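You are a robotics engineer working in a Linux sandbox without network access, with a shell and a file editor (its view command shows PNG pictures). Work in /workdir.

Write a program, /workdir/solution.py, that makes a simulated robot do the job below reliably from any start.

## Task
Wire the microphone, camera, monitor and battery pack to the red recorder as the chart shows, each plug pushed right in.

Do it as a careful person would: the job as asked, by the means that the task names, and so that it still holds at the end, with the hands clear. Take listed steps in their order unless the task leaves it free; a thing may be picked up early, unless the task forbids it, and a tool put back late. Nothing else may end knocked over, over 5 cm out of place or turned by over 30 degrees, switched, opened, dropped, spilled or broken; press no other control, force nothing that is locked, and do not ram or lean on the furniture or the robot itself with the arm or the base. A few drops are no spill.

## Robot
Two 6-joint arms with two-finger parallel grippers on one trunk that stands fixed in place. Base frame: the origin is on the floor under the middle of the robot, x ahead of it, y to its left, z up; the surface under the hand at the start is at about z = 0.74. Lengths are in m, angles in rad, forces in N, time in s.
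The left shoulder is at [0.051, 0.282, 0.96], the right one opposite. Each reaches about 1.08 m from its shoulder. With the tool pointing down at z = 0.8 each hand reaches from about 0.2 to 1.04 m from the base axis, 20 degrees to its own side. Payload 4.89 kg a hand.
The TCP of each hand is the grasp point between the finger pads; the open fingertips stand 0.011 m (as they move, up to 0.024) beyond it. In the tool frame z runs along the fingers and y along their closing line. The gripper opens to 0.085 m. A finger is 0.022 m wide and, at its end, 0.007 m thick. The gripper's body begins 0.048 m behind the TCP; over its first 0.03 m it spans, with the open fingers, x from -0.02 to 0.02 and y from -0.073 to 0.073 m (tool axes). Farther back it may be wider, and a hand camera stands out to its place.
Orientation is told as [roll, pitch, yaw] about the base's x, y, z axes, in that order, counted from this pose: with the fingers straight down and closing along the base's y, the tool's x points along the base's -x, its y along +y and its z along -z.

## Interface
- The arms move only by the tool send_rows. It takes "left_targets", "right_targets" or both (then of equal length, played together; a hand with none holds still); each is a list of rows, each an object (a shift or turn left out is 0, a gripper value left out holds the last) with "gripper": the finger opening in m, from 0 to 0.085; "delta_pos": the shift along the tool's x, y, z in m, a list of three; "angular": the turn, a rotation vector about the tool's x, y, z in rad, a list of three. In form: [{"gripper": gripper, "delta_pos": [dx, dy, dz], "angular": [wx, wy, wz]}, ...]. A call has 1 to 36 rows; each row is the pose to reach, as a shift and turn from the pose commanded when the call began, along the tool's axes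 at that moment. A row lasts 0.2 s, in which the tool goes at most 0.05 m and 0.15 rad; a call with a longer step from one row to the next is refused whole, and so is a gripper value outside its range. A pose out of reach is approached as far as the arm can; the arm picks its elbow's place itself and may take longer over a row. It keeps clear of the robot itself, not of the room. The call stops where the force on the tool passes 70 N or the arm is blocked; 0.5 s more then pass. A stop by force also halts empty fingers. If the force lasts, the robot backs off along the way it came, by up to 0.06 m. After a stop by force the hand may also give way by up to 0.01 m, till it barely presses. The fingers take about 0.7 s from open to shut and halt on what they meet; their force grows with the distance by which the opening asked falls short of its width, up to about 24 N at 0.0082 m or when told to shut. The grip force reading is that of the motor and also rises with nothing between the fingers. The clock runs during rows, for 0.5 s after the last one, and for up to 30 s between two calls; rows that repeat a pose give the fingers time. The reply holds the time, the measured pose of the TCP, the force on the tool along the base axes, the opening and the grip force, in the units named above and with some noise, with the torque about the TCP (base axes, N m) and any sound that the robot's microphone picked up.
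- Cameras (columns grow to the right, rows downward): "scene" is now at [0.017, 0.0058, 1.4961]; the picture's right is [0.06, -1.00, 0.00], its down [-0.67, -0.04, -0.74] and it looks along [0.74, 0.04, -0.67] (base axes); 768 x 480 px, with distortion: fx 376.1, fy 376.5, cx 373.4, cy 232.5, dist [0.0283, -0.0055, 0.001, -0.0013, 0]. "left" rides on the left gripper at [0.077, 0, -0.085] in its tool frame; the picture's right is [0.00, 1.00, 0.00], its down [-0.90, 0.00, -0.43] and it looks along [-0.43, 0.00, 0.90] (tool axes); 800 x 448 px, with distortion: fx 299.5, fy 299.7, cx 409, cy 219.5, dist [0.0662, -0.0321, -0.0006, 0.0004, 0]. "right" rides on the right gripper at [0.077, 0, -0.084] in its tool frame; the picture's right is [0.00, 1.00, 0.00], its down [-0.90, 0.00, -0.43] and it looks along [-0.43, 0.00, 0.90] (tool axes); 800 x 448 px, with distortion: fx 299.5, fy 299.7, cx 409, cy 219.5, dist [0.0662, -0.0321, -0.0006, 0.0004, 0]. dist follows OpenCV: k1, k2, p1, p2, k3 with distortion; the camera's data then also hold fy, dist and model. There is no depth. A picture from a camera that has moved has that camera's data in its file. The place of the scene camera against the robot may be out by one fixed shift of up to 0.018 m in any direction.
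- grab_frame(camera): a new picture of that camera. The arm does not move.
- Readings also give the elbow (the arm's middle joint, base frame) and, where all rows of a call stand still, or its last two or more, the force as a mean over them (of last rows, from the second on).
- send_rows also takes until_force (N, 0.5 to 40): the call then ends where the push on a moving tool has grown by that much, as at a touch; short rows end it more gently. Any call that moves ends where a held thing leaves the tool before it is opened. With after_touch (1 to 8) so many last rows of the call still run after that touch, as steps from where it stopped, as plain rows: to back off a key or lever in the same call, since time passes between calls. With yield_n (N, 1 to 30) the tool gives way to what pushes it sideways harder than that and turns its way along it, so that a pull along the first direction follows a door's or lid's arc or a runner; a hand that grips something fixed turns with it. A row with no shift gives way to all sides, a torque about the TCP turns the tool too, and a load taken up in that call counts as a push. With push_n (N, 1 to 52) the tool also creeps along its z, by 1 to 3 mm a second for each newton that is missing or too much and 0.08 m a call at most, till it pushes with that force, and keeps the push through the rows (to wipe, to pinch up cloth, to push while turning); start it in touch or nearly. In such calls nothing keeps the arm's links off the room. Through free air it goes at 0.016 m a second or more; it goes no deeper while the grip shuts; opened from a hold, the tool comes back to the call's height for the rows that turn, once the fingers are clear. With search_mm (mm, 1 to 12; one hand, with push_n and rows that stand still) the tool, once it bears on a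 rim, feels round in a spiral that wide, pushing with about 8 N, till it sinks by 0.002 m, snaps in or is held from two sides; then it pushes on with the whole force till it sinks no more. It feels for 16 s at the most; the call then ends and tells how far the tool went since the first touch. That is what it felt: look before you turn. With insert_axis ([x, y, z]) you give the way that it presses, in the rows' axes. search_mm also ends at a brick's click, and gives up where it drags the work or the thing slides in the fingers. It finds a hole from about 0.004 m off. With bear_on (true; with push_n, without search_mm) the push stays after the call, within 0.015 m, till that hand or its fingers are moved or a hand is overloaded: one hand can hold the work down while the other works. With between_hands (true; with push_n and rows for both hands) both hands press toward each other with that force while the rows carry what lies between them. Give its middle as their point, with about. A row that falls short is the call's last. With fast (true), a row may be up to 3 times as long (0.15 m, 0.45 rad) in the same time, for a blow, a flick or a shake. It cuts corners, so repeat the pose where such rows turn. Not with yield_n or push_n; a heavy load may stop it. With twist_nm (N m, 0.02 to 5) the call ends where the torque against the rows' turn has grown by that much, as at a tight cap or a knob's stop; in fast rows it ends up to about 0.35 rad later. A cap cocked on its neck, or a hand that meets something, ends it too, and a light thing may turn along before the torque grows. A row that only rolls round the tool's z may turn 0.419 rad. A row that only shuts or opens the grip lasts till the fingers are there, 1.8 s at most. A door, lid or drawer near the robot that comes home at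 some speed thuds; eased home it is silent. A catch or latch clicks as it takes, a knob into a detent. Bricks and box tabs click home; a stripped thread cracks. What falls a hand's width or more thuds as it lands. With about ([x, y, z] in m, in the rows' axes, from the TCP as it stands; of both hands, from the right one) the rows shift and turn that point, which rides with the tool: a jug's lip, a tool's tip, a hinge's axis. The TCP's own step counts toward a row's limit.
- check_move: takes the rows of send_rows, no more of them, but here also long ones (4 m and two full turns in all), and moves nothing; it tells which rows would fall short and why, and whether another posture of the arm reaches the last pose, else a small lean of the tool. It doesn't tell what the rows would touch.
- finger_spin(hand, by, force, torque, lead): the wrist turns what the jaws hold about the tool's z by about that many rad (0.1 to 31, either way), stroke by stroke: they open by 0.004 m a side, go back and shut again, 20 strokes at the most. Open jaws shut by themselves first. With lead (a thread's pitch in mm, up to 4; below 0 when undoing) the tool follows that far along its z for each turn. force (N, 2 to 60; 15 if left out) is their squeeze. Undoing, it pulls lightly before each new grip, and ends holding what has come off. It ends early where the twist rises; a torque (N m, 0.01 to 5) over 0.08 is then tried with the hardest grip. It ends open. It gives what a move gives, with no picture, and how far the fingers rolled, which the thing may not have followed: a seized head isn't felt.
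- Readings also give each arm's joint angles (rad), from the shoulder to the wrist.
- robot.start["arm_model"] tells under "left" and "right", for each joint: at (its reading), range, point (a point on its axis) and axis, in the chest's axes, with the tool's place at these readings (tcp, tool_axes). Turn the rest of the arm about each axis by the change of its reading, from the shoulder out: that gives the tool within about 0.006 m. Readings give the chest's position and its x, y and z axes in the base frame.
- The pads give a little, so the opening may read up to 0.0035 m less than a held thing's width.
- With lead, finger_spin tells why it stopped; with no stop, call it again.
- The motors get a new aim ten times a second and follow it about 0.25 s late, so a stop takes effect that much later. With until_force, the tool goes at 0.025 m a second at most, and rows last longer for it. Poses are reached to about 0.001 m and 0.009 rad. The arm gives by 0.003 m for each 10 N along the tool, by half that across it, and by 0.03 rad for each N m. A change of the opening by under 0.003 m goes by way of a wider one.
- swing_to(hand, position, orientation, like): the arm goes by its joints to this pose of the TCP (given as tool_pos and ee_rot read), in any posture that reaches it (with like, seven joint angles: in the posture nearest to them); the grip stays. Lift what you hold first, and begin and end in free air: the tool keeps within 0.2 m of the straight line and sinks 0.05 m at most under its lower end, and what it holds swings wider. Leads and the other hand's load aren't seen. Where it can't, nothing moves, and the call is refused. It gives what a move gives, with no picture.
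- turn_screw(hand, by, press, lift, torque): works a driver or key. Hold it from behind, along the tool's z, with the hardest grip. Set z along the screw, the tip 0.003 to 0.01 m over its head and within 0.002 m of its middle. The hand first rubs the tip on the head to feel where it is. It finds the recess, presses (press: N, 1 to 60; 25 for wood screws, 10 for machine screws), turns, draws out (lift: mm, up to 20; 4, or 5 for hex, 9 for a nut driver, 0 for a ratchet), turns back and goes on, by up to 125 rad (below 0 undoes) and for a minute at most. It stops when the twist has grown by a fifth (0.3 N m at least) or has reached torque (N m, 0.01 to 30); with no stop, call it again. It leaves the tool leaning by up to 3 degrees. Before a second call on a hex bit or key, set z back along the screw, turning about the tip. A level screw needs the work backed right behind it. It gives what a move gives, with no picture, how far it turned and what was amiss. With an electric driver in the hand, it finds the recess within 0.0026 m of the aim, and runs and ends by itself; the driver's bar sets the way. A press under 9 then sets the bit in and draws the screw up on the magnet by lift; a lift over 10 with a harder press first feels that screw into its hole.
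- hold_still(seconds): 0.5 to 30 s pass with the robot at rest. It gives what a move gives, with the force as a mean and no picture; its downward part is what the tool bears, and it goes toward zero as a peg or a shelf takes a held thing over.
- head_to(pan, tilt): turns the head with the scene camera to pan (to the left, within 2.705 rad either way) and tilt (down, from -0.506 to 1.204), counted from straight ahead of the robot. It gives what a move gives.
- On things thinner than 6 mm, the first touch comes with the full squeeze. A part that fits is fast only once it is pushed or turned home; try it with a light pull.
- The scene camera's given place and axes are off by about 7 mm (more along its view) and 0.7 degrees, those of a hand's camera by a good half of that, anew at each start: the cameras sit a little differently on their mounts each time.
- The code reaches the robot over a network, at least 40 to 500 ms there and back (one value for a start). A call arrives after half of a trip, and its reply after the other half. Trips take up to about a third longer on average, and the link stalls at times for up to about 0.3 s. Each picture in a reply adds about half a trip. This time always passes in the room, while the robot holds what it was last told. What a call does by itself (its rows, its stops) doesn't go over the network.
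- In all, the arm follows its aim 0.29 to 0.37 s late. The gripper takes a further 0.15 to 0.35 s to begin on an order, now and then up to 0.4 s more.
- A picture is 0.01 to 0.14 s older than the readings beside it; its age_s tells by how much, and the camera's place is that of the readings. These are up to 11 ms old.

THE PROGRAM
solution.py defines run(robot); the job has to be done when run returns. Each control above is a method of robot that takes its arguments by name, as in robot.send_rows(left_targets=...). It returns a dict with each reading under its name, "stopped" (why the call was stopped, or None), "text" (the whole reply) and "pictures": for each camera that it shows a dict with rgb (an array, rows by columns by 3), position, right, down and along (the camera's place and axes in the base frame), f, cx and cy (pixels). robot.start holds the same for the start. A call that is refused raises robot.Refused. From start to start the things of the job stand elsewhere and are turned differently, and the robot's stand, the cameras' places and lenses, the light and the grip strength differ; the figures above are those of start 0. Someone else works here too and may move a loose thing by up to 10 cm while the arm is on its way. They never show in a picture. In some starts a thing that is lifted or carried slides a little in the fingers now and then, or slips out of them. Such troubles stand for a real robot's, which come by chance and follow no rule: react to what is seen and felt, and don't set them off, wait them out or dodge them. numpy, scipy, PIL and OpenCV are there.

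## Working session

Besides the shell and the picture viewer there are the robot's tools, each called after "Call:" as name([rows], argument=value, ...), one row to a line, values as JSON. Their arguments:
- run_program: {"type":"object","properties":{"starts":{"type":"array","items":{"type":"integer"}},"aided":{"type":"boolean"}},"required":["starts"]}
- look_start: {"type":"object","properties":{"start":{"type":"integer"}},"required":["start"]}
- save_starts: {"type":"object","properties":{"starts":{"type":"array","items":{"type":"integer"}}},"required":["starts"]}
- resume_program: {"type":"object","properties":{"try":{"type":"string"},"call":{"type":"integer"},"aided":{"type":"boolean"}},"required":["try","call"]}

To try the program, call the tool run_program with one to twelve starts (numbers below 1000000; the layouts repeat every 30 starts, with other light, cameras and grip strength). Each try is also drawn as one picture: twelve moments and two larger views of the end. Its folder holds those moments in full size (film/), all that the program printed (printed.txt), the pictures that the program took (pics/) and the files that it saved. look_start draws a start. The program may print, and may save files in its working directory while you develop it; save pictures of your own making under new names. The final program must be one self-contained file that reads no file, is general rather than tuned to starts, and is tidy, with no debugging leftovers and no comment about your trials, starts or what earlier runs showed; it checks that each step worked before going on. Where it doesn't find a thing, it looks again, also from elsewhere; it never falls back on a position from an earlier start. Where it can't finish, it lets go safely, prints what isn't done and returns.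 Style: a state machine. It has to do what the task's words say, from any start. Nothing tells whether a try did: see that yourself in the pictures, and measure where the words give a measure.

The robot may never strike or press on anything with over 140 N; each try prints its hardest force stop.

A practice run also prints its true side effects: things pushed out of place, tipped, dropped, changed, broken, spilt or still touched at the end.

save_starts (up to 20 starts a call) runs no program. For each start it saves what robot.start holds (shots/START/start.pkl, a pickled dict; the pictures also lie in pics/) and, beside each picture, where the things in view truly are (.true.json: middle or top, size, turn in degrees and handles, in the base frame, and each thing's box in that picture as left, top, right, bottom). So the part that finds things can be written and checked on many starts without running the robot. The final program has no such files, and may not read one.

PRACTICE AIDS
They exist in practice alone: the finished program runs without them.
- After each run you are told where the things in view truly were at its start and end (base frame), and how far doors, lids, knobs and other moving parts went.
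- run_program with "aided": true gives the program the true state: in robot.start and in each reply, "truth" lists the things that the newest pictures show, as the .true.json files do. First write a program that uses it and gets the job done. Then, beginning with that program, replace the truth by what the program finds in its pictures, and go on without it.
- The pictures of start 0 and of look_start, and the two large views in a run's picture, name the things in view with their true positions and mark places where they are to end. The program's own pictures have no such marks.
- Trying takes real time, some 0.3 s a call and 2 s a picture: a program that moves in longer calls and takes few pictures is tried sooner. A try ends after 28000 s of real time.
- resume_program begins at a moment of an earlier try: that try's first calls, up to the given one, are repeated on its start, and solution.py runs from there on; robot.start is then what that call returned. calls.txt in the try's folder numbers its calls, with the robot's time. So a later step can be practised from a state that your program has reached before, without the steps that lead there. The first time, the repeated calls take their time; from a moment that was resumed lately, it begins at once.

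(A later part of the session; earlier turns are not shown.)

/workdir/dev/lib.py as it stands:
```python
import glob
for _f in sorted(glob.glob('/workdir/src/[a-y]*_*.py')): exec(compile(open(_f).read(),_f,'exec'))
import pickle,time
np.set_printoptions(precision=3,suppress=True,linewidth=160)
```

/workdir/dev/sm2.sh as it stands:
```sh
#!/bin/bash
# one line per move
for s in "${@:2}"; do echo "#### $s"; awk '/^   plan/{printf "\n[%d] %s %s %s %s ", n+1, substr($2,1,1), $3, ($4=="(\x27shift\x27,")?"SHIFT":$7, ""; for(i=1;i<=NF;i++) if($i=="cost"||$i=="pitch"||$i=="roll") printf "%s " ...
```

```bash
cd /workdir; dev/sm2.sh 34 218 219 221 222 223 227 229 236 239 | cut -c1-170; cat dev/pg.py
```

```text
#### 218
clasp_device 
[4] r blue recorder 3.4/5.3 65 0 (63) snap 
[9] l blue camera 11.9/17.5 65 -6 (91) !the blue plug in camera OUT did not go in 
[14] l blue camera 5.3/13.5 65 0 (135) snap 
[19] r white battery 0.5/1.0 45 0 (167) snap 
[24] r yellow monitor 10.1/22.2 65 6 (197) snap 
[29] r yellow SHIFT 8.1/38.7 80 12 (229) 
[33] r yellow recorder 2.2/21.9 55 0 (262) snap 
[38] r white recorder 1.7/8.8 55 6 (290) snap 
[43] r red recorder 2.4/12.0 45 6 (324) snap 
[48] l red microphone 12.0/15.0 65 -12 (356) !the red plug in microphone OUT did not go in !noplug 
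#### 219

[3] l red SHIFT 1.6/4.8 90 0 lead_round draw_out 
[7] r red SHIFT 0.3/3.5 80 0 (123) 
[11] l red SHIFT 0.2/1.0 80 0 (152) 
[15] l blue recorder 3.1/4.4 45 0 (178) snap 
[20] l blue camera 3.4/5.5 45 -6 (208) snap 
[25] r white battery 1.2/1.5 45 6 (239) snap 
[30] r yellow monitor 0.1/6.2 45 0 (269) snap 
[35] r yellow SHIFT 4.7/32.9 100 -6 (304) 
[39] r yellow recorder 1.8/15.5 35 0 (333) snap 
[44] r white recorder 3.1/6.6 65 6 (368) snap 
[49] l red microphone 2.8/4.2 55 6 (399) snap 
[54] l red recorder 8.4/25.7 75 6 (431) !a move was stopped: stopped in row 31 (left h 
[58] l red recorder 8.5/13.8 65 6 (461) snap 
#### 221

[3] l red SHIFT 13.8/15.7 100 -24 lead_round !the red plug is not in the fingers !the caught red lead is out of reach !the fingers met something on their way to the 
[12] l red SHIFT 14.2/21.2 90 -18 !the fingers met something on their way to the 
[17] l red SHIFT 12.0/21.0 100 -18 !the fingers met something on their way to the 
[21] l red SHIFT 13.7/25.5 90 -18 
[25] r blue recorder 5.5/6.0 55 0 (257) snap 
[30] l blue SHIFT 2.1/20.8 80 -6 (296) 
[34] l blue camera 3.0/3.9 45 0 (332) snap 
[39] r white battery 2.0/2.9 55 6 (372) snap 
[44] r yellow monitor 3.4/11.3 55 6 (414) snap 
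[49] r yellow SHIFT 6.5/33.4 70 -12 (455) 
[53] r yellow recorder 1.6/14.5 35 0 (500) snap 
[58] r white recorder 2.8/5.9 65 0 (542) snap 
[63] l red SHIFT 7.8/74.4 90 -18 (587) !a move was stopped: stopped in row 8 (left ha 
#### 222

[3] l red SHIFT 4.1/5.3 90 -12 draw_out !a move was stopped: stopped in row 1 (left ha 
[7] l red SHIFT 5.7/6.1 110 -12 draw_out 
[10] r red SHIFT 1.4/2.6 80 6 (127) 
[14] l red SHIFT 14.4/16.5 70 -24 (153) 
[18] r blue recorder 1.4/1.7 45 0 (186) snap 
[23] l blue camera 2.9/4.7 55 0 (218) snap 
[28] r white battery 15.2/15.3 35 6 (249) snap 
[33] r yellow monitor 0.4/7.0 45 0 (279) snap 
[38] r yellow recorder 9.8/20.9 35 -6 (310) snap 
[43] r white recorder 5.5/9.0 65 6 (342) snap 
[48] l red microphone 14.8/16.2 55 0 (375) snap 
[53] l red recorder 4.0/6.8 65 -6 (406) snap 
#### 223

[3] r red SHIFT 10.2/11.2 110 18 draw_out 
[6] r blue recorder 2.7/3.2 45 0 (84) snap 
[11] l blue camera 5.9/8.9 65 0 (113) snap 
[16] r white battery 5.3/6.4 55 12 (144) snap 
[21] r yellow SHIFT 3.5/26.1 100 6 (175) 
[25] r yellow monitor 5.9/13.5 55 0 (202) snap 
[30] r yellow recorder 12.6/31.4 35 12 (233) snap !a move was stopped: stopped in row 3 (right h !a move was stopped: stopped in row 3 (right h !a move was stopped: stopp
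[38] r white recorder 2.3/6.6 65 0 (282) snap 
[43] r red recorder 12.8/23.2 65 12 (316) snap 
[48] l red microphone 17.8/18.9 55 6 (350) snap 
#### 227

[3] l red SHIFT 6.1/9.6 100 -12 lead_round draw_out 
[7] r red SHIFT 2.3/3.9 80 6 (124) 
[11] l red SHIFT 3.9/4.8 80 -12 (150) 
[15] r blue recorder 5.3/7.1 55 6 (176) snap 
[20] l blue camera 3.0/5.4 55 -6 (207) snap 
[25] r white battery 1.8/2.6 45 0 (239) snap 
[30] r yellow monitor 1.4/7.7 45 0 (269) snap 
[35] r yellow recorder 4.0/12.2 35 6 (300) !the yellow plug in recorder SCREEN did not go 
[40] l yellow recorder 3.6/9.0 55 0 (341) snap 
[45] r white recorder 2.2/6.4 55 6 (370) snap 
[50] l red microphone 29.5/30.2 55 -12 (401) snap 
[55] l red recorder 15.7/17.0 55 12 (433) snap 
#### 229

[3] l red SHIFT 2.0/3.2 90 -6 lead_round draw_out 
[7] r red SHIFT 7.0/8.9 80 -6 (118) 
[11] l red SHIFT 2.9/3.7 80 -12 (144) 
[15] r blue recorder 0.6/0.9 45 0 (179) snap 
[20] l blue camera 3.6/5.8 55 -6 (217) snap 
[25] r white battery 6.5/6.7 45 6 (256) snap 
[30] r yellow monitor 0.1/6.4 45 0 (296) snap 
[35] r yellow recorder 4.8/15.8 35 0 (337) snap 
[40] r white recorder 5.5/8.3 65 0 (379) snap 
[45] l red microphone 21.0/22.2 45 -12 (421) snap 
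[50] l red recorder 10.4/12.5 65 12 (454) !the red plug in recorder MIC did not go in 
[55] l red recorder 3.9/9.1 65 6 (500) !a move was stopped: stopped in row 3 (left ha 
[59] l red recorder 4.8/12.4 55 12 (531) 
#### 236

[3] l red SHIFT 10.9/12.6 110 -18 lead_round draw_out 
[7] r blue recorder 4.1/5.5 45 6 (127) snap 
[12] l blue camera 4.2/7.1 65 -6 (156) snap 
[17] r white SHIFT 10.1/22.2 90 -18 (188) 
[21] r white battery 0.3/0.9 45 0 (219) snap 
[26] r yellow monitor 5.5/16.7 55 6 (249) snap 
[31] r yellow recorder 13.4/23.4 35 -12 (278) snap 
[36] r white recorder 3.8/7.9 55 6 (326) snap 
[41] l red microphone 13.6/15.7 55 12 (357) snap 
[46] l red recorder 41.1/43.9 25 0 (393) !the red plug is not in the fingers !noplug 
[71] r red SHIFT 16.0/54.1 48 0 PINCH (507) 
[75] r red recorder 3.9/9.2 55 0 (536) 
#### 239
clasp_device 
[5] r red SHIFT 7.8/10.2 60 12 draw_out 
[8] l red SHIFT 1.0/1.8 80 0 (125) 
[12] r red SHIFT 1.0/2.2 80 0 (149) 
[16] l blue recorder 1.4/2.4 55 0 (175) !a move was stopped: stopped in row 6 (left ha 
[20] r blue recorder 1.2/5.6 55 0 (203) !a move was stopped: stopped in row 5 (right h 
[24] r blue recorder 2.9/11.2 55 -6 (231) !a move was stopped: stopped in row 8 (right h 
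[28] r blue recorder 1.1/11.2 45 0 (260) !the blue plug is not in the fingers 
[32] l blue camera 2.7/11.9 55 0 (282) !a move was stopped: stopped in row 12 (left h 
[36] l blue recorder 10.0/11.5 55 0 (311) !the blue plug is not in the fingers 
[40] l blue camera 11.3/25.3 65 6 (332) !a move was stopped: stopped in row 20 (left h 
[44] r blue SHIFT 7.3/22.2 130 -6 (361) 
[48] l blue recorder 0.8/13.5 45 0 (386) !a move was stopped: stopped in row 4 (left ha 
[52] r blue SHIFT 5.5/27.2 110 0 (415) 
[56] r blue recorder 0.1/15.6 45 0 (439) !the blue plug is not in the fingers 
[60] r blue recorder 0.1/19.2 45 0 (463) !the blue plug is not in the fingers 
[64] r blue recorder 1.9/25.2 55 0 (487) snap 
[69] l blue camera 1.7/8.8 55 0 (519) snap 
[74] r white battery 8.5/9.0 45 6 (554) snap 
[79] r yellow monitor 4.3/11.4 45 6 (585) snap 
[84] r yellow recorder 9.6/12.3 35 -6 (618) snap 
# haul steps in chart axes, compact: RUN START...
import sys,glob,re
exec(open('dev/lib.py').read()); exec(open('dev/rp.py').read())
r=int(sys.argv[1])
for s in sys.argv[2:]:
    d=f'runs/{r:03d}_start{s}'; ch=_unplain(pickle.load(open(d+'/001_survey.pkl','rb'))['after'])['scene'].room.chart; print('#',s,int(s)%30)
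    for blk in open(d+'/log.txt').read().split('== ')[1:]:
        n=blk.split()[0]; t=re.search('TROUBLE (.{0,70})',blk)
        if n=='survey':
            m=re.search(r'snags (.*)',blk); print('  S',re.sub(r"[ '\(\)\[\]]+|array",' ',m.group(1)) if m else '-')
        if n in('lead_round','draw_out'):
            out=[]
            for m in re.finditer(r'^\d+ t\d+ (\w) n\d+ (\S*) p\[([^\]]*)\] F\[([^\]]*)\] o(\d+) T(\S+) w0\.0(\d+)(.*)',blk,re.M):
                p=ch.local(np.array(m[3].split(),float)/1000)*1000; F=np.linalg.norm(np.array(m[4].split(),float))
                if m[2]=='until=7' or 'push' in m[2]: out.append(f"{'P'+m[2][6:] if 'push' in m[2] else ''}({abs(p[0]):.0f},{-p[1]:.0f}){F:.0f}/{m[5]}{'!' if 'stop' in m[8] else ''}")
            print(' ',n[:4],' '.join(out),'w',m[7] if out else '',t.group(1) if t else '')
        elif t: print(' ',n,t.group(1))
```

```bash
cd /workdir; python3 dev/pg.py 34 216 221 | cut -c1-400 | head -80
```

```text
# 216 6
  S  blue , recorder , None , red , chart ,   210. , 210. , 49.6, 41.6 
  S  red , chart ,   210. , 210. , 49.4, 41.5 
  lead (247,3)0/1 (239,21)1/2 (228,35)7/6 (220,37)1/2! (215,39)1/2! P12(216,38)11/12 P15(214,38)15/15 P18(213,39)18/17 P22(202,39)21/20 P22(202,39)22/22 P26(199,40)25/27 P26(199,40)26/26 w 134 the red lead is stuck fast
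  S  red , chart ,   210. , 210. , 32.2, 34. 
  lead (194,71)2/1 (186,72)2/2! P12(184,72)11/11 P15(181,72)15/15 P18(180,72)19/18 P22(178,72)22/21 P26(176,73)27/25 P26(176,73)26/25 w 131 the red lead is stuck fast
  S  red , chart ,   210. , 210. , 27.4, 38.3 
  take_caught the red plug is not in the fingers
  S  red , chart ,   210. , 210. , 31.1, 38.9 
  take_caught the red plug is not in the fingers
  S  red , chart ,   210. , 210. , 26.1, 39.6 
  lead (193,69)1/1 (190,87)2/1! (173,106)2/2 (164,107)4/4! P12(161,107)12/10 P15(158,107)14/14 P18(155,106)18/18 P22(150,106)18/17 P22(146,106)22/20 P26(143,106)26/25 P26(142,106)25/26 w 131 the red lead is stuck fast
  S  red , chart ,   210. , 128.9, 53.2, 84.6 
  insert the white plug in battery OUT did not go in
  take a move was stopped: stopped in row 9 (right hand): the force on the to
  take a move was stopped: stopped in row 5 (right hand): the force on the to
  take a move was stopped: stopped in row 7 (right hand): the force on the to
  take a move was stopped: stopped in row 8 (right hand): the force on the to
# 221 11
  S  red , chart ,   210. , 210. , 48. , 47.3 
  lead (239,15)1/0 (236,29)1/1 (220,42)1/1 (210,47)3/2 (200,45)3/3! P12(188,46)9/7 P12(174,46)7/6 (133,44)2/2 (110,43)4/4 (96,44)1/1! w 000 the red plug is not in the fingers
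  S  red , chart ,   210. , 210. , 48. , 47.3 
  take_caught the caught red lead is out of reach
  S  red , chart ,   210. , 210. , 48. , 47.3 
  take_caught the fingers met something on their way to the plug
  S  red , chart ,   210. , 210. , 48. , 47.3 
  take_caught the fingers met something on their way to the plug
  S  red , chart ,   210. , 210. , 48. , 47.3 
  take_caught the fingers met something on their way to the plug
  S  red , chart ,   210. , 210. , 48. , 47.3 
  lay_down a move was stopped: stopped in row 8 (left hand): the force on the too
```

```bash
cd /workdir; cat dev/rv.py; cat dev/sn.py; cat dev/mv.py; ls runs/034_start216 | head -80 | tr '\n' ' '; ls runs/034_start216/pics | wc -l
```

```text
# raw pictures: RUN:START:FILE[.INDEX]
exec(open('dev/lib.py').read()); exec(open('dev/rp.py').read())
ims=[]; k=float(__import__('os').environ.get('K',0.6))
for arg in sys.argv[1:]:
    r,s,*ns=arg.split(':')
    for n in ns:
        n,*idx=n.split('.'); f=glob.glob(f'runs/{int(r):03d}_start{s}/{int(n):03d}_*.pkl')[0]; b,a,V=load(f)
        for i in map(int,idx or [0]): ims.append(txt(cv2.resize(bgr(V[i],0.8),None,fx=k,fy=k,interpolation=cv2.INTER_AREA),f'{s} {f.split("/")[-1][:-4]} {i}'))
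mont(ims,int(1500/(800*k)),'view/a.png')
# red plugs against the chart's foot, first surveys
exec(open('dev/lib.py').read()); exec(open('dev/rp.py').read())
import re
rows=[]
for f in sorted(glob.glob('runs/02[3-9]_start*/001_survey.pkl')+glob.glob('runs/03*_start*/001_survey.pkl')):
    s=int(re.search(r'start(\d+)',f).group(1))
    try: sc=_unplain(pickle.load(open(f,'rb'))['after'])['scene']
    except Exception as e: continue
    if not sc or len(sc.loose['red'])<2: continue
    ch=sc.room.chart; E=ends_of(sc.loose['red'])
    lg=open(f.replace('001_survey.pkl','log.txt')).read().split('== choose')[0]; m=re.search(r'snags (.*)',lg)
    rows.append((s%30,s,f[5:8],f'foot x {ch.p[0]:.3f}',[(_mm(ch.local(E[h].p))[:2].round().tolist(),round(1000*ch.local(E[h].p-0.04*E[h].R[:,2])[1])) for h in HANDS],re.sub(r"[ '\(\)]+|array",' ',m.group(1)) if m else ''))
for r in sorted(rows): print(*r)
import pickle,glob,sys,numpy as np
for d in sorted(glob.glob(f'runs/{int(sys.argv[1]):03d}_start*')):
    if len(sys.argv)>2 and d.split('start')[1] not in sys.argv[2:]: continue
    last={}; out=[]
    for f in sorted(glob.glob(d+'/*.pkl')):
        for cam,p,rd,tr in pickle.load(open(f,'rb'))['pics']:
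            for t in tr or []:
                n=t['name']
                if n in('camera','battery pack','recorder','monitor','microphone'):
                    c=np.array(t['centre']); a=t.get('turn_deg',t.get('turn',t.get('yaw_deg',0)))
                    if n in last and (np.linalg.norm(c-last[n][0])>0.006 or abs(a-last[n][1])>5):
                        out.append(f"{last[n][2]}->{f.split('/')[-1][:-4]} {n[:3]} {np.round(1000*(c-last[n][0])).astype(int).tolist()} {a-last[n][1]:.0f}deg")
                    last[n]=(c,a,f.split('/')[-1][:3])
    print(d[-3:],'; '.join(out))
001_survey.pkl 002_choose.pkl 003_survey.pkl 004_choose.pkl 005_take_caught.pkl 006_lead_round.pkl 007_recover.pkl 008_survey.pkl 009_choose.pkl 010_take_caught.pkl 011_lead_round.pkl 012_recover.pkl 013_survey.pkl 014_choose.pkl 015_take_caught.pkl 016_recover.pkl 017_survey.pkl 018_choose.pkl 019_take_caught.pkl 020_recover.pkl 021_survey.pkl 022_choose.pkl 023_take_caught.pkl 024_lead_round.pkl 025_recover.pkl 026_survey.pkl 027_choose.pkl 028_take.pkl 029_aim.pkl 030_let_go.pkl 031_look.pkl 032_choose.pkl 033_take.pkl 034_aim.pkl 035_let_go.pkl 036_look.pkl 037_choose.pkl 038_take.pkl 039_aim.pkl 040_recover.pkl 041_look.pkl 042_choose.pkl 043_take.pkl 044_aim.pkl 045_let_go.pkl 046_look.pkl 047_choose.pkl 048_take.pkl 049_aim.pkl 050_let_go.pkl 051_look.pkl 052_choose.pkl 053_recover.pkl 054_look.pkl 055_choose.pkl 056_recover.pkl 057_look.pkl 058_choose.pkl 059_recover.pkl 060_look.pkl 061_choose.pkl 062_recover.pkl 063_look.pkl calls.txt film film.png log.txt pics printed.txt solution.py 326
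```

```bash
cd /workdir; cat src/g2_scene.py src/g1_plan.py
```

```text
# --------------------------------------------------------------------- planning

# A pose of the left hand (x, y, z, then degrees about x, y and z); the right mirrors it.
PARK = (0.58, 0.36, 1.03, 0, 0, 0)


def station(hand, values, origin=(0, 0, 0)):
    return tilted(hand, values[:3], *values[3:]).shifted(origin)


def parked_arm(hand):
    return arm_at(hand, station(hand, PARK), hand_balls(0))


@dataclass
class Move:
    """What a hand is to do with a plug: put it in a socket, or else lay it down at a spot."""
    hand: str
    colour: str
    plug: Pose
    grasp: Grasp
    cost: float = 0.0
    socket: Socket = None
    spin: float = 0.0
    spot: Pose = None

    def likeness(self, other):
        """0 for another plug or purpose, 1 for the same, and 2 if the grasp is the same too."""
        if (self.colour != other.colour or (self.socket is None) != (other.socket is None)
                or distance(self.plug.p, other.plug.p) > 0.12):
            return 0
        return 1 + int(angle_between(self.grasp.tool.R, other.grasp.tool.R) < 0.15)


def cheapest(moves):
    return min(moves, key=lambda move: move.cost, default=None)


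def least_cost(moves):
    return min((move.cost for move in moves), default=np.inf)


@dataclass
class Scene:
    """What the last look showed, and which sockets have their plugs."""
    room: Room
    plugged: dict = field(default_factory=dict)   # by socket, the turn of its plug
    doubted: list = field(default_factory=list)   # sockets whose plugs may have come loose
    cables: dict = field(default_factory=dict)    # by colour, places on the lead
    loose: dict = field(default_factory=dict)     # by colour, poses of the loose plugs

    def open_sockets(self, colour=None):
        return [socket for socket in SOCKETS
                if socket not in self.plugged and colour in (None, socket.colour)]

    def other_end(self, colour, plug):
        ends = [end for end in self.ends(colour) if distance(end, plug.p) > 0.012]
        return ends[0] if ends else plug.p - 0.3 * plug.R[:, 2]

    def obstacles(self, other_arm, colour=None, plug=None):
        """All that is in a hand's way, but for a colour's whole lead or the plug to be taken."""
        def counts(its_colour, places, reach):
            if its_colour != colour:
                return np.ones(np.shape(places)[:-1], bool)
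            return distance(places, plug.p) > reach if plug else np.zeros(np.shape(places)[:-1], bool)

        balls = [other_arm + [0, 0, 0, 0.025]]
        stem = [(0, 0, z, CABLE / 2) for z in (-0.028, -0.036, -0.044)]
        for socket, spin in self.plugged.items():
            seated = self.room.seated(socket, spin)
            if not plug or distance(seated.p, plug.p) > 0.012:
                balls.append(placed(seated, np.vstack([plug_balls(LEADS[socket.colour]), stem])))
        # Loose plugs may be brushed, as they slide aside.
        balls += [placed(other, plug_balls(LEADS[its_colour])) - [0, 0, 0, 0.003] for its_colour in LEADS
                  for other in self.loose[its_colour] if counts(its_colour, other.p, 0.012)]
        cables = np.vstack([places[counts(its_colour, places, 0.13)]
                            for its_colour, places in self.cables.items()])
        for end in itertools.chain(*map(self.ends, LEADS)):
            cables = cables[distance(cables, end) > 0.022]
        return Obstacles(self.room.boxes(), np.vstack(balls), cables)

    # ---- keeping up with what is seen

    def update(self, sights, pops):
        """Find the cables and loose plugs anew; a pop that no empty socket explains puts all in doubt."""
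        found = find_cables(sights, self.room)
        self.cables = {colour: places[places[:, 3] > 0.7, :3] for colour, places in found.items()}
        signs = {socket: self.sign_of_plug(sights, socket) for socket in self.plugged}
        for colour, places in found.items():
            filled = sorted(set(WIRING[colour]) & set(signs), key=signs.get)
            suspects = [socket for socket in filled if pops and signs[socket] < 0.9]
            for socket in filled:
                apart = distance(places[:, :3], self.room.seated(socket).p)
                places = places[apart > (0.02 if socket in suspects else 0.04)]
            wanted = 2 - len(filled)
            self.loose[colour] = [
                plug for plug in find_plugs(sights, colour, places, wanted + len(suspects))
                if all(distance(plug.p, self.room.seated(socket).p) > 0.015 for socket in filled)]
            for socket in suspects[:max(len(self.loose[colour]) - wanted, 0)]:
                del self.plugged[socket]
            self.drop_strays(colour)
            self.fill_gaps(sights, colour)
        if len(signs) - len(self.plugged) < pops:
            self.doubted = sorted(self.plugged, key=lambda socket: signs[socket] < 0)

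    def plugs(self, colour):
        seated = [self.room.seated(socket) for socket in WIRING[colour] if socket in self.plugged]
        return seated + self.loose[colour]

    def ends(self, colour):
        return [plug.p for plug in self.plugs(colour)]

    def fill_gaps(self, sights, colour):
        """Follow a lead that rises from a socket through the places where few views show it."""
        plugs = self.plugs(colour)
        if len(plugs) == 2 > len(self.loose[colour]):
            courses = [follow_lead(sights, self.room, colour, *ends) for ends in (plugs, plugs[::-1])]
            self.cables[colour] = np.vstack([self.cables[colour], max(courses, key=lambda course: course[0])[1]])

    def drop_strays(self, colour):
        """Forget specks, and places that the lead is too short to reach."""
        places = self.cables[colour]
        detour = sum(distance(places, end) for end in self.ends(colour))
        self.cables[colour] = places[(run_lengths(places) > 0.035) & (detour < LEADS[colour].length + 0.07)]

    def sign_of_plug(self, sights, socket):
        """1 or more if a lead of the right colour is seen to rise from a socket, below 0 if not."""
        seated = self.room.seated(socket)
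        x, y, z = (self.cables[socket.colour] - seated.p).T
        if np.any((z > -0.005) & (z < 0.08) & (np.hypot(x, y) < 0.008 + 0.35 * z)):
            return 1.0
        stem = seated.points(np.outer(np.linspace(-0.035, 0.005, 9), UP))
        return sum(sight.support(socket.colour, stem).mean() for sight in sights)

    def all_seen(self):
        return all(len(self.loose[colour]) == len(self.open_sockets(colour)) for colour in LEADS)

    def guess_lead(self, move):
        """Until the next look, take a lead that was just moved to arch to its other end."""
        colour = move.colour
        self.cables[colour] = np.zeros((0, 3))
        if move.socket in self.plugged:
            others = [socket for socket in WIRING[colour] if socket != move.socket]
            a = self.room.seated(move.socket).p
            b = self.room.seated(others[0]).p if others[0] in self.plugged else self.other_end(colour, move.plug)
            far_share = 1 if others[0] in self.plugged else 0.2
            t, rise = combinations(np.linspace(0.05, 0.95, 40), (0.10, 0.15, 0.21))[..., None]
            self.cables[colour] = (a + t * t * (3 - 2 * t) * (b - a)
                                   + 3 * t * (1 - t) * (1 - t + t * far_share) * rise * UP)
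        self.loose[colour] = []

    # ---- choosing the next move

    def tasks(self):
        """The open sockets in their order, each with the loose plug that is meant for it."""
        meant = {}
        for colour, (recorder, device) in WIRING.items():
            sockets = [socket for socket in (device, recorder) if socket not in self.plugged]
            plugs = sorted(self.loose[colour], key=lambda plug: distance(plug.p, self.room.mouth(device).p))
            if len(plugs) < len(sockets):
                sockets = sorted(sockets, key=lambda socket: sum(
                    distance(plug.p, self.room.mouth(socket).p) for plug in plugs))
            meant.update(zip(sockets, plugs))
        return [(socket, meant[socket]) for socket in SOCKETS if socket in meant]

    def plan(self, history):
        """The first plug in the order that can be wired well, or else brought to where it can."""
        def priced(moves, delay):
            for move in moves:
                move.cost += delay + 3 * sum(move.likeness(earlier) ** 1.3 for earlier in history)
                move.cost += 7 * sum(bool(move.spot and earlier.spot) for earlier in history
                                     if earlier.colour == move.colour)
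            return moves

        moves, waiting = [], self.open_sockets()
        flat_waits = any(socket.device == "recorder" and LEADS[socket.colour].flat for socket in waiting)
        for socket, plug in self.tasks():
            crowds = flat_waits and socket.device == "recorder" and not LEADS[socket.colour].flat
            delay = 8 * waiting.index(socket) + 15 * (socket.colour != waiting[0].colour) + 30 * crowds
            if delay < least_cost(moves):
                moves += priced(self.plan_wiring(plug, socket), delay)
            if delay + 20 < least_cost(moves):
                moves += priced(self.plan_shifts(plug, socket), delay)
        if least_cost(moves) > 2 * HOPELESS:
            raise Trouble("no loose plug is seen within reach")
        return cheapest(moves)

    def grasps(self, hand, colour, plug, other_arm, best_pitch, options):
        return grasp_options(hand, plug, (LEADS[colour].width, THICK),
                             self.obstacles(other_arm, colour, plug), best_pitch, **options)

    def plan_wiring(self, plug, socket):
        """Moves that take a plug straight to its socket."""
        colour, moves = socket.colour, []
        for hand in HANDS:
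            other_arm = parked_arm(OTHER[hand])
            grasps = self.grasps(hand, colour, plug, other_arm, 45, FOR_WIRING)
            obstacles, other_end = self.obstacles(other_arm, colour), self.other_end(colour, plug)
            insertions = {}
            for k in np.flatnonzero(grasps.cost < 50)[np.argsort(grasps.cost[grasps.cost < 50])]:
                grasp = grasps[k]
                way = tuple(grasp.held.R.round(2).flat)
                if way not in insertions:
                    insertions[way] = plan_insertion(hand, grasp, socket, self.room, obstacles, other_end)
                cost, spin = insertions[way]
                cost += LEADS[colour].flat * (grasp.roll / 0.11) ** 2
                if cost < HOPELESS:
                    moves.append(Move(hand, colour, plug, grasp, grasp.cost + cost, socket, spin))
        return moves

    def plan_press(self, socket, history):
        """A move that takes hold of a plug in its socket, to push it home again, or None."""
        colour, spin = socket.colour, self.plugged[socket]
        plug, moves = self.room.seated(socket, spin), []
        for hand in HANDS:
            grasps = self.grasps(hand, colour, plug, parked_arm(OTHER[hand]), 45, FOR_WIRING)
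            moves += [Move(hand, colour, plug, grasps[k], grasps.cost[k], socket, spin)
                      for k in np.flatnonzero(grasps.cost < 50)]
        for move in moves:
            move.cost += 5 * sum(move.likeness(earlier) for earlier in history)
        return cheapest(moves)

    def plan_shifts(self, plug, socket):
        """Moves that lay a plug, taken by its body or its cable, where it can be wired from."""
        colour, moves = socket.colour, []
        for hand in HANDS:
            other_arm = parked_arm(OTHER[hand])
            grasps = [self.grasps(hand, colour, plug, other_arm, 80, FOR_SHIFTING).best()]
            if grasps[0].cost > 8:
                grasps += pinch_options(hand, plug, self.cables[colour],
                                        self.obstacles(other_arm, colour, plug))
            moves += [Move(hand, colour, plug, grasp, grasp.cost) for grasp in grasps if grasp.cost < 60]
        moves = sorted(moves, key=lambda move: move.cost)[:2]
        for move in moves:
            cost, move.spot = self.best_spot(move, socket)
            move.cost = 12 + 0.7 * move.cost + cost
        return [move for move in moves if move.cost < HOPELESS]

    def best_spot(self, move, socket):
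        """Where to lay a plug so that it is easy to wire from there, and the cost of doing both."""
        colour, plug, kind = move.colour, move.plug, LEADS[move.colour]
        around = self.obstacles(parked_arm(OTHER[move.hand]), colour)
        other_end = self.other_end(colour, plug)
        dx, dy, swing = combinations(np.arange(-0.2, 0.21, 0.02), np.arange(-0.21, 0.22, 0.03),
                                     np.radians(range(-100, 101, 20)))
        spots = Pose(np.column_stack([plug.p[0] + dx, plug.p[1] + dy, TABLE + THICK / 2 + 0 * dx]),
                     turn(UP, yaw_of(plug.R[:, 2]) + swing) @ frame(AHEAD, UP))
        span = distance(spots.p, other_end)
        cost = 15 * np.hypot(dx, dy) + 0.5 * np.abs(swing)
        cost += HOPELESS * (distance(spots.p, plug.p) + 0.06 * np.abs(swing) < 0.025)
        # The cable is springy: the plug stays put if it points away from the other end, well out.
        cost += 3 * (1 - np.sum(spots.R[..., 2] * unit(level(spots.p - other_end)), 1))
        cost += 15 * np.maximum(0.7 * kind.length - span, 0)
        longest = distance(plug.p, other_end)
        if len(self.loose[colour]) == 2:
            cost += 100 * np.maximum(longest - 0.03 - span, 0)
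            longest += 0.15
        cost += 200 * np.maximum(span - max(kind.length - 0.07, longest), 0)
        margin = spots.points([(0, 0, z) for z in (-0.04, -0.015, 0.015)]), 0.02
        cost += 4 * nearness(around.clearance(*margin, table=False), 0.006)
        cost += 2 * pressing(around.cable_clearance(*margin), 0.005)
        cost += HOPELESS * (np.abs(self.room.chart.local(spots.p)[:, 1] + 0.16) > 0.14)
        few = np.argsort(cost)[:400]
        spots, cost = spots[few], cost[few]
        body = body_balls(kind.width + 0.009)
        cost += pose_cost(move.hand, laying(move.grasp, plug, spots), body, around)
        retake = spots @ Pose(np.array([0.019, 0, -0.0145]), turn(LEFT, -np.pi / 4))
        rough = np.minimum(*(pose_cost(hand, retake.shifted(0.015 * AHEAD), body,
                                       self.obstacles(parked_arm(OTHER[hand]), colour)) for hand in HANDS))
        few = np.argsort(cost + rough)[:6]
        others = [other for other in self.loose[colour] if distance(other.p, plug.p) > 0.012]
        later = replace(self, cables={**self.cables, colour: np.zeros((0, 3))},
                        loose={**self.loose, colour: others})
        totals = [cost[k] + min(least_cost(later.plan_wiring(spots[k], socket)), HOPELESS) for k in few]
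        return min(totals), spots[few[np.argmin(totals)]]


# ----------------------------------------------------------------------- grasps

HOVER, STAND_OFF = 0.07, 0.035
HOPELESS = 100
# The pitch is the angle from the plug's axis to the fingers.  A plug that is to be
# wired must sit square in the pads, and the hand must clear the socket's device.
FOR_WIRING = dict(pitches=range(25, 96, 10), yaws=range(-20, 21, 10), rolls=range(-12, 13, 6), flips=(0, 1))
FOR_SHIFTING = dict(pitches=range(40, 131, 10), yaws=(-20, -10, 0, 10, 20),
                    rolls=range(-30, 31, 6), flips=(0, 1))
FOR_PINCHING = dict(pitches=range(60, 121, 15), yaws=(-15, 0, 15), rolls=(-10, 0, 10), flips=(0, 1))


@dataclass
class Grasp:
    """One way, or a stack of ways, to take a plug."""
    tool: Pose      # where the fingers close
    held: Pose      # the plug in tool axes once the pads have squared it up
    width: float    # what the fingers close on
    opening: float  # of the fingers before that
    roll: float     # of the fingers about the plug, as they close
    cost: float

    def __getitem__(self, index):
        return Grasp(*(value[index] for value in vars(self).values()))

    def best(self):
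        return self[np.argmin(self.cost)]


def fingertip_drop(R, opening):
    """How far the fingers' lowest corner lies below the middle between their ends."""
    return 0.011 * np.abs(R[..., 2, 0]) + (opening / 2 + 0.007) * np.abs(R[..., 2, 1])


def pose_cost(hand, poses, tool, obstacles):
    """A cost that is small where the hand is within reach and well clear of everything."""
    centres, radii, room = arm_balls(hand, poses, tool)
    gap = obstacles.clearance(centres, radii)
    return (4 * nearness(gap, 0.006) + 4 * nearness(room, 0.004) + HOPELESS * ((gap < 0) | (room < 0.002))
            + 4 * pressing(obstacles.cable_clearance(centres, radii), 0.008))


def grasp_options(hand, plug, widths, obstacles, best_pitch, pitches, yaws, rolls, flips):
    """Grasps across a plug, whose widths are given along its y and its x."""
    quarter, *angles, flip = combinations(range(4), pitches, yaws, rolls, flips)
    sides = plug.R @ turn(UP, quarter * np.pi / 2)
    usable = (sides[:, 2, 0] > -0.3) & (np.abs(sides[:, 2, 1]) < 0.75)
    quarter, flip, sides = quarter[usable], flip[usable], sides[usable]
    pitch, yaw, roll = np.radians(angles)[:, usable]
    leaning = turn(LEFT, -pitch) @ turn(UP, flip * np.pi)
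    R = sides @ turn(AHEAD, yaw) @ turn(UP, roll) @ leaning
    width = np.where(quarter % 2, widths[1], widths[0])
    opening = width + 0.009 + 0.002 * np.round((0.02 * np.abs(yaw) + 0.008 * np.abs(roll)) / 0.002)
    tips = plug.p + (sides @ np.column_stack([0.011 * np.abs(np.cos(pitch)) - 0.0055, 0 * pitch,
                                              0.003 * np.cos(pitch)])[..., None])[..., 0]
    lift = np.maximum(TABLE + 0.001 + fingertip_drop(R, opening) - tips[:, 2], 0)
    tool = Pose(tips + np.outer(lift, UP) - FINGERTIP * R[..., 2], R)
    centre = (tool.inverse() @ plug).p * [1, 0, 1]
    held = Pose(centre, np.swapaxes(leaning, 1, 2) @ turn(UP, -quarter * np.pi / 2))
    cost = (np.abs(np.degrees(pitch) - best_pitch) / 12 + (yaw / 0.16) ** 2 + (roll / 0.13) ** 2
            + HOPELESS * (lift > 0.013) + flip)
    for size in np.unique(opening):
        these = opening == size
        fingers = np.vstack([finger_balls(size) - [0, 0, back, 0] for back in (0, 0.007, 0.02)])
        fingers = tool[these].points(fingers[:, :3]), fingers[:, 3]
        gap = obstacles.clearance(*fingers, table=False)
        cost[these] += 30 * nearness(gap, 0.0015) + HOPELESS * (gap < 0)
        cost[these] += 10 * ramp(obstacles.cable_clearance(*fingers), 0.0, -0.005)
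        between = tool[these].points([(0, 0, z) for z in (-0.04, -0.02, 0)])
        cost[these] += 20 * ramp(obstacles.cable_clearance(between, size / 2), 0.002, -0.003)
        cost[these] += pose_cost(hand, tool[these], body_balls(size), obstacles)
        cost[these] += pose_cost(hand, tool[these].shifted(-STAND_OFF * R[these, :, 2]),
                                 hand_balls(size), obstacles) / 4
    return Grasp(tool, held, width, opening, roll, cost)


def pinch_options(hand, plug, cable, obstacles):
    """For each of some places on the cable behind a plug, the best grasp on the cable there."""
    grasps = [grasp_options(hand, place, (CABLE, CABLE), obstacles, 90, **FOR_PINCHING).best()
              for place in trace_cable(cable, plug)]
    return [replace(grasp, held=grasp.tool.inverse() @ plug,
                    cost=grasp.cost + 6 + 50 * distance(grasp.tool.p, plug.p)) for grasp in grasps]


def carrying(grasp, kind):
    """Balls for the hand with a plug in it; one that is held by its cable dangles and gives way."""
    plug = [placed(grasp.held, plug_balls(kind))] if grasp.width > CABLE else []
    return np.vstack([hand_balls(grasp.width), *plug])


def wrist_roll(hand, poses):
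    return Posture(hand, poses.p, poses.R[..., 2]).roll_of(poses.R)


def plan_insertion(hand, grasp, socket, room, obstacles, other_end):
    """The best way round for a held plug to sit in a socket: its cost and the plug's turn."""
    spins = np.radians((0, 180) if LEADS[socket.colour].flat else range(0, 360, 15))
    tool = room.seated(socket, spins) @ grasp.held.inverse()
    opening = grasp.width + 0.009
    fingers = tool.points(finger_balls(opening)[:, :3]), finger_balls(opening)[:, 3]
    cost = pose_cost(hand, tool, body_balls(opening), obstacles)
    cost += 4 * nearness(obstacles.clearance(*fingers), 0.002)
    cost += pose_cost(hand, tool.shifted(HOVER * UP), hand_balls(opening), obstacles) / 2
    cost += 0.6 * np.abs(wrist_roll(hand, tool) - wrist_roll(hand, stack([grasp.tool])))
    # The cable should fall away from the hand, not over it.
    away = unit(level(other_end - room.mouth(socket).p))
    arches = other_end[2] > TABLE + 0.03
    cost += (12 if arches else 3) * ramp(-level(tool.R[..., 2]) @ away / 0.7, -0.5, 1) ** 2
    return cost.min(), spins[np.argmin(cost)]


def laying(grasp, plug, spots):
    """Tool poses that put a plug, taken with this grasp, down at the spots."""
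    R = spots.R @ frame(plug.R[:, 2], UP + 1e-6 * AHEAD).T @ grasp.tool.R
    tool = Pose(spots.p - (R @ grasp.held.p[:, None])[..., 0], R)
    tips = tool.p + FINGERTIP * R[..., 2]
    lift = np.maximum(TABLE + 0.002 + fingertip_drop(R, grasp.opening) - tips[..., 2], 0.001)
    return tool.shifted(lift[..., None] * UP)
```

```bash
cd /workdir; cat src/a_head.py src/f_robot.py src/e2_room.py
```

```text
"""Wire the microphone, camera, monitor and battery pack to the red recorder.

The program surveys the table with both hand cameras, then runs a state machine
that takes one plug at a time: look, choose, take, aim, insert, let go, look again.
A lead that is caught under the chart or a device is first drawn out with both hands.
"""
import itertools
from dataclasses import dataclass, field, replace

import cv2
import numpy as np
from scipy import fft
from scipy.ndimage import gaussian_filter, maximum_filter1d
from scipy.optimize import least_squares
from scipy.sparse.csgraph import connected_components, dijkstra
from scipy.spatial import cKDTree
from scipy.spatial.transform import Rotation

HANDS = ("left", "right")
SIDE = {"left": 1.0, "right": -1.0}
OTHER = {"left": "right", "right": "left"}
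AHEAD, LEFT, UP = np.eye(3)
TABLE = 0.74


class Trouble(Exception):
    """A step did not go as it should."""


# ------------------------------------------------------------------ the things

@dataclass(frozen=True)
class LeadKind:
    length: float   # of the cable between the plugs
    width: float    # of the plug's body
    tip: float      # length of the metal tip

    @property
    def flat(self):
        return self.width > THICK


THICK, BODY = 0.013, 0.030   # of every plug
CABLE = 0.006
LEADS = {
    "blue": LeadKind(0.40, 0.021, 0.009),
    "yellow": LeadKind(0.47, 0.021, 0.009),
    "white": LeadKind(0.41, 0.013, 0.010),
    "red": LeadKind(0.47, 0.013, 0.014),
}


@dataclass(frozen=True)
class Socket:
    device: str
    label: str
    colour: str
    u: float
    v: float

    def __str__(self):
        return f"{self.colour} plug in {self.device} {self.label}"


# The chart's wiring.
WIRING = {
    "blue": (Socket("recorder", "CAMERA", "blue", -0.023, -0.028),
             Socket("camera", "OUT", "blue", 0.0145, 0.010)),
    "yellow": (Socket("recorder", "SCREEN", "yellow", 0.069, -0.028),
               Socket("monitor", "IN", "yellow", 0.0, -0.036)),
    "white": (Socket("recorder", "POWER", "white", 0.023, -0.028),
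              Socket("battery", "OUT", "white", 0.0, -0.026)),
    "red": (Socket("recorder", "MIC", "red", -0.069, -0.028),
            Socket("microphone", "OUT", "red", 0.0, -0.036)),
}
# The recorder's flat plugs go in before its round ones, as the hand must lean along its row
# of sockets for them, and the leads in front before those behind, so that none gets tangled.
SOCKETS = [WIRING[colour][end] for colour, end in (
    ("blue", 0), ("blue", 1), ("white", 1), ("yellow", 1),
    ("yellow", 0), ("white", 0), ("red", 1), ("red", 0))]

# Each device in its own axes (u along its labels, v away from its front): the
# height of the face with the sockets, and boxes (u0, u1, v0, v1, top) round it.
FACE = {"recorder": 0.0455, "camera": 0.0795, "battery": 0.0615,
        "microphone": 0.0275, "monitor": 0.0275}
SOLIDS = {
    "recorder": [(-0.100, 0.100, -0.052, 0.052, 0.046), (-0.085, 0.085, 0.017, 0.039, 0.055)],
    "camera": [(-0.045, 0.043, -0.011, 0.050, 0.082), (-0.028, 0.028, -0.056, -0.011, 0.072)],
    "battery": [(-0.040, 0.040, -0.052, 0.052, 0.062)],
    "microphone": [(-0.042, 0.042, -0.055, 0.055, 0.028), (-0.020, 0.020, 0.012, 0.052, 0.161)],
    "monitor": [(-0.062, 0.062, -0.055, 0.055, 0.028), (-0.062, 0.062, 0.024, 0.057, 0.055),
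                (-0.062, 0.062, 0.031, 0.057, 0.080), (-0.062, 0.062, 0.038, 0.057, 0.110)],
}
CAMERA_PLATE = (-0.059, -0.056, 0), (0.059, 0.056, 0.009)   # white, under the camera
CHART_WIDTH, CHART_SLOPE, CHART_DEPTH = 0.42, 0.305, 0.195
CHART_LEAN = np.radians(30)


# -------------------------------------------------------------------- geometry

def unit(v):
    v = np.asarray(v, float)
    return v / np.linalg.norm(v, axis=-1, keepdims=True)


def level(v):
    return np.asarray(v) * [1, 1, 0]


def distance(a, b):
    return np.linalg.norm(a - b, axis=-1)


def combinations(*values):
    """Every combination of the values, as one array for each of them."""
    return np.array(list(itertools.product(*values)), float).T


def turn(axis, angle):
    """Rotation matrices about an axis, for one angle or an array of them."""
    return Rotation.from_rotvec(np.asarray(axis) * np.asarray(angle)[..., None]).as_matrix()


def frame(z, x):
    """Axes with the given z and an x as near as can be to the given one."""
    z = unit(z)
    x = unit(x - z * np.sum(x * z, -1, keepdims=True))
    return np.stack([x, np.cross(z, x), z], -1)


def angle_between(a, b):
    """Angle of the rotation that takes axes a to axes b."""
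    return np.arccos(np.clip((np.sum(a * b, (-1, -2)) - 1) / 2, -1, 1))


@dataclass(frozen=True)
class Pose:
    """A place p and axes R; both may be stacks."""
    p: np.ndarray
    R: np.ndarray

    def __getitem__(self, index):
        return Pose(self.p[index], self.R[index])

    def __matmul__(self, other):
        return Pose(self.p + (self.R @ other.p[..., None])[..., 0], self.R @ other.R)

    def inverse(self):
        back = np.swapaxes(self.R, -1, -2)
        return Pose(-(back @ self.p[..., None])[..., 0], back)

    def shifted(self, step):
        p = self.p + step
        return Pose(p, np.broadcast_to(self.R, p.shape + (3,)))

    def points(self, local):
        return self.p[..., None, :] + np.asarray(local) @ np.swapaxes(self.R, -1, -2)

    def local(self, points):
        return (np.asarray(points) - self.p) @ self.R


def stack(poses):
    return Pose(np.concatenate([np.reshape(pose.p, (-1, 3)) for pose in poses]),
                np.concatenate([np.reshape(pose.R, (-1, 3, 3)) for pose in poses]))


def on_table(x, y, yaw):
    return Pose(np.array([x, y, TABLE]), turn(UP, yaw))


def yaw_of(direction):
    return np.arctan2(direction[..., 1], direction[..., 0])


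# -------------------------------------------------------------------- the robot

class Arms:
    """Moves the hands along paths in the base frame, and keeps the readings and sounds."""

    def __init__(self, robot):
        self.robot, self.reading = robot, robot.start
        self.snaps = self.pops = 0   # a plug snaps as it goes home and pops as it comes loose

    def listen(self, reply):
        heard = str(reply.get("heard"))
        self.snaps += heard.count("snap")
        self.pops += heard.count("pop")
        return reply

    def picture(self, hand):
        return self.listen(self.robot.grab_frame(camera=hand))["pictures"][hand]

    def pose(self, hand):
        R = Rotation.from_euler("xyz", self.reading[f"{hand}_ee_rot"]).as_matrix() @ FINGERS_DOWN
        return Pose(np.array(self.reading[f"{hand}_tool_pos"], float), R)

    def opening(self, hand):
        return self.reading[f"{hand}_gripper_width"]

    def force(self, hand):
        return np.linalg.norm(self.reading[f"{hand}_ft_force"])

    def send(self, rows, **options):
        targets = {f"{hand}_targets": hand_rows for hand, hand_rows in rows.items()}
        try:
            self.reading = self.listen(self.robot.send_rows(**targets, **options))
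        except self.robot.Refused as refusal:
            raise Trouble(f"a move was refused: {refusal}") from refusal
        return self.reading["stopped"]

    def rows_to(self, hand, poses, opening):
        steps = self.pose(hand).inverse() @ poses
        rows = [{"delta_pos": p.tolist(), "angular": w.tolist()}
                for p, w in zip(steps.p, Rotation.from_matrix(steps.R).as_rotvec())]
        return rows if opening is None else [dict(row, gripper=opening) for row in rows]

    def follow(self, paths, opening=None, pace=1.0, settle=0, **options):
        """Play dense paths, one a hand; returns why the move stopped, or None."""
        progress = {hand: np.r_[0, np.cumsum(rows_between(path))] for hand, path in paths.items()}
        count = max(1, int(np.ceil(max(s[-1] for s in progress.values()) / pace / 0.93)))
        shares = np.minimum(np.arange(1, count + settle + 1) / count, 1)
        for part in np.array_split(shares, int(np.ceil(len(shares) / 36))):
            poses = {hand: path_at(path, progress[hand], part) for hand, path in paths.items()}
            stopped = self.send({hand: self.rows_to(hand, poses[hand], opening) for hand in paths},
                                **options)
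            if stopped:
                return stopped
            for hand in paths:
                here, goal = self.pose(hand), poses[hand][-1]
                if distance(here.p, goal.p) > 0.015 or angle_between(here.R, goal.R) > 0.1:
                    return f"the {hand} hand fell short"
        return None

    def line(self, hand, *goals, **options):
        return self.follow({hand: straight_path(self.pose(hand), *goals)}, **options)

    def line_exactly(self, hand, goal, **options):
        """A straight move, followed up until the readings agree with the goal."""
        stopped = self.line(hand, goal, settle=1, **options)
        for _ in range(2):
            if stopped or distance(self.pose(hand).p, goal.p) < 0.0008:
                break
            stopped = self.line(hand, goal, settle=1)
        return stopped

    def grip(self, hand, opening):
        self.send({hand: [{"gripper": opening}]})
        return self.opening(hand)

    def shift(self, hand, step, **options):
        return self.line(hand, self.pose(hand).shifted(step), **options)

    def pull(self, hand, force, direction):
        """Creep along a direction for a few seconds, with no more than this force."""
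        return self.send({hand: [{}] * 14}, push_n=force,
                         insert_axis=(self.pose(hand).R.T @ direction).tolist())

    def feel_down(self, hand, push, search):
        """Press what is held straight down, feeling round for a hole; tells whether it snapped in."""
        snaps = self.snaps
        self.send({hand: [{}] * 5}, push_n=push, search_mm=search,
                  insert_axis=(self.pose(hand).R.T @ -UP).tolist())
        return self.snaps > snaps


def path_at(path, progress, shares):
    index = np.interp(shares * progress[-1], progress + 1e-9 * np.arange(len(progress)),
                      np.arange(len(progress)))
    index[shares >= 1] = len(progress) - 1
    low = np.minimum(index.astype(int), len(progress) - 2)
    t = index - low
    a, b = path[low], path[low + 1]
    rotation = Rotation.from_matrix(np.swapaxes(a.R, 1, 2) @ b.R).as_rotvec()
    return Pose(a.p + t[:, None] * (b.p - a.p), a.R @ turn(rotation, t))


# ------------------------------------------------------- the chart and the room

def find_chart(views, features, recorder):
    """The middle of the chart's foot, from the print on its leaning face."""
    offset = features - recorder.p
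    x, y, z = features[(offset[:, 2] > 0.04) & (offset[:, 0] > 0.15)
                       & (np.abs(offset[:, 1]) < 0.26)].T
    if len(x) < 15:
        raise Trouble("the chart was not seen")
    foot = x - (z - TABLE) * np.tan(CHART_LEAN)
    middle, slope = least_squares(lambda c: c[0] + c[1] * y - foot, [np.median(foot), 0],
                                  loss="cauchy", f_scale=0.002).x
    chart = on_table(middle, 0, -np.pi / 2 - np.arctan(slope))
    # Its light edges give its place sideways.
    strip = chart_panel(chart) @ Pose(np.array([-0.4, 0.02, 0]), np.eye(3))
    steps, weights = 0, 1e-3
    for view in views:
        laid, weight = view.on_plane(tint(view.rgb, "white") / 2, strip, 0.001, (800, 60))
        weight = np.minimum(weight[:, 6:], weight[:, :-6])
        steps += np.sum(weight * np.tanh(laid[:, 6:] - laid[:, :-6]), 0)
        weights += weight.sum(0)
    steps, width = steps / weights, round(1000 * CHART_WIDTH)
    edge = 0.001 * np.argmax(gaussian_filter(steps[:-width] - steps[width:], 2)) - 0.397
    return chart.shifted(chart.R[:, 0] * (edge + CHART_WIDTH / 2))


@dataclass
class Room:
    """Where the solid things stand."""
    chart: Pose
    devices: dict

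    def solids(self):
        """Boxes by name; the walls and the neighbouring work are placed by the chart."""
        bench = on_table(*self.chart.p[:2], 0)
        boxes = {name: device_boxes(name, pose) for name, pose in self.devices.items()}
        boxes["plate"] = [box(self.devices["camera"], *CAMERA_PLATE)]
        boxes["chart"] = chart_boxes(self.chart)
        boxes["walls"] = [box(bench, (0.19, -1, -1), (1, 1, 1)), box(bench, (-1, -1, -1), (1, -0.565, 1))]
        boxes["neighbours"] = [box(bench, (-0.05, 0.46, 0), (1, 1, 0.27)),
                               box(bench, (-0.36, 0.46, 0), (1, 1, 0.04))]
        boxes["table"] = [box(bench, (-0.37, -1, -0.1), (1, 1, 0))]
        return boxes

    def boxes(self):
        """All that stands above the table."""
        return [solid for name, solids in self.solids().items() if name != "table" for solid in solids]

    def mouth(self, socket):
        """The middle of a socket's opening, with the device's axes."""
        return self.devices[socket.device] @ Pose(
            np.array([socket.u, socket.v, FACE[socket.device]]), np.eye(3))

    def seated(self, socket, spin=0.0):
        """The pose of a plug that is pushed right into a socket, turned about its own axis."""
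        mouth = self.mouth(socket)
        R = frame(-UP, mouth.R[:, 0]) @ turn(UP, spin)
        return Pose(np.broadcast_to(mouth.p + BODY / 2 * UP, R.shape[:-1]), R)
```

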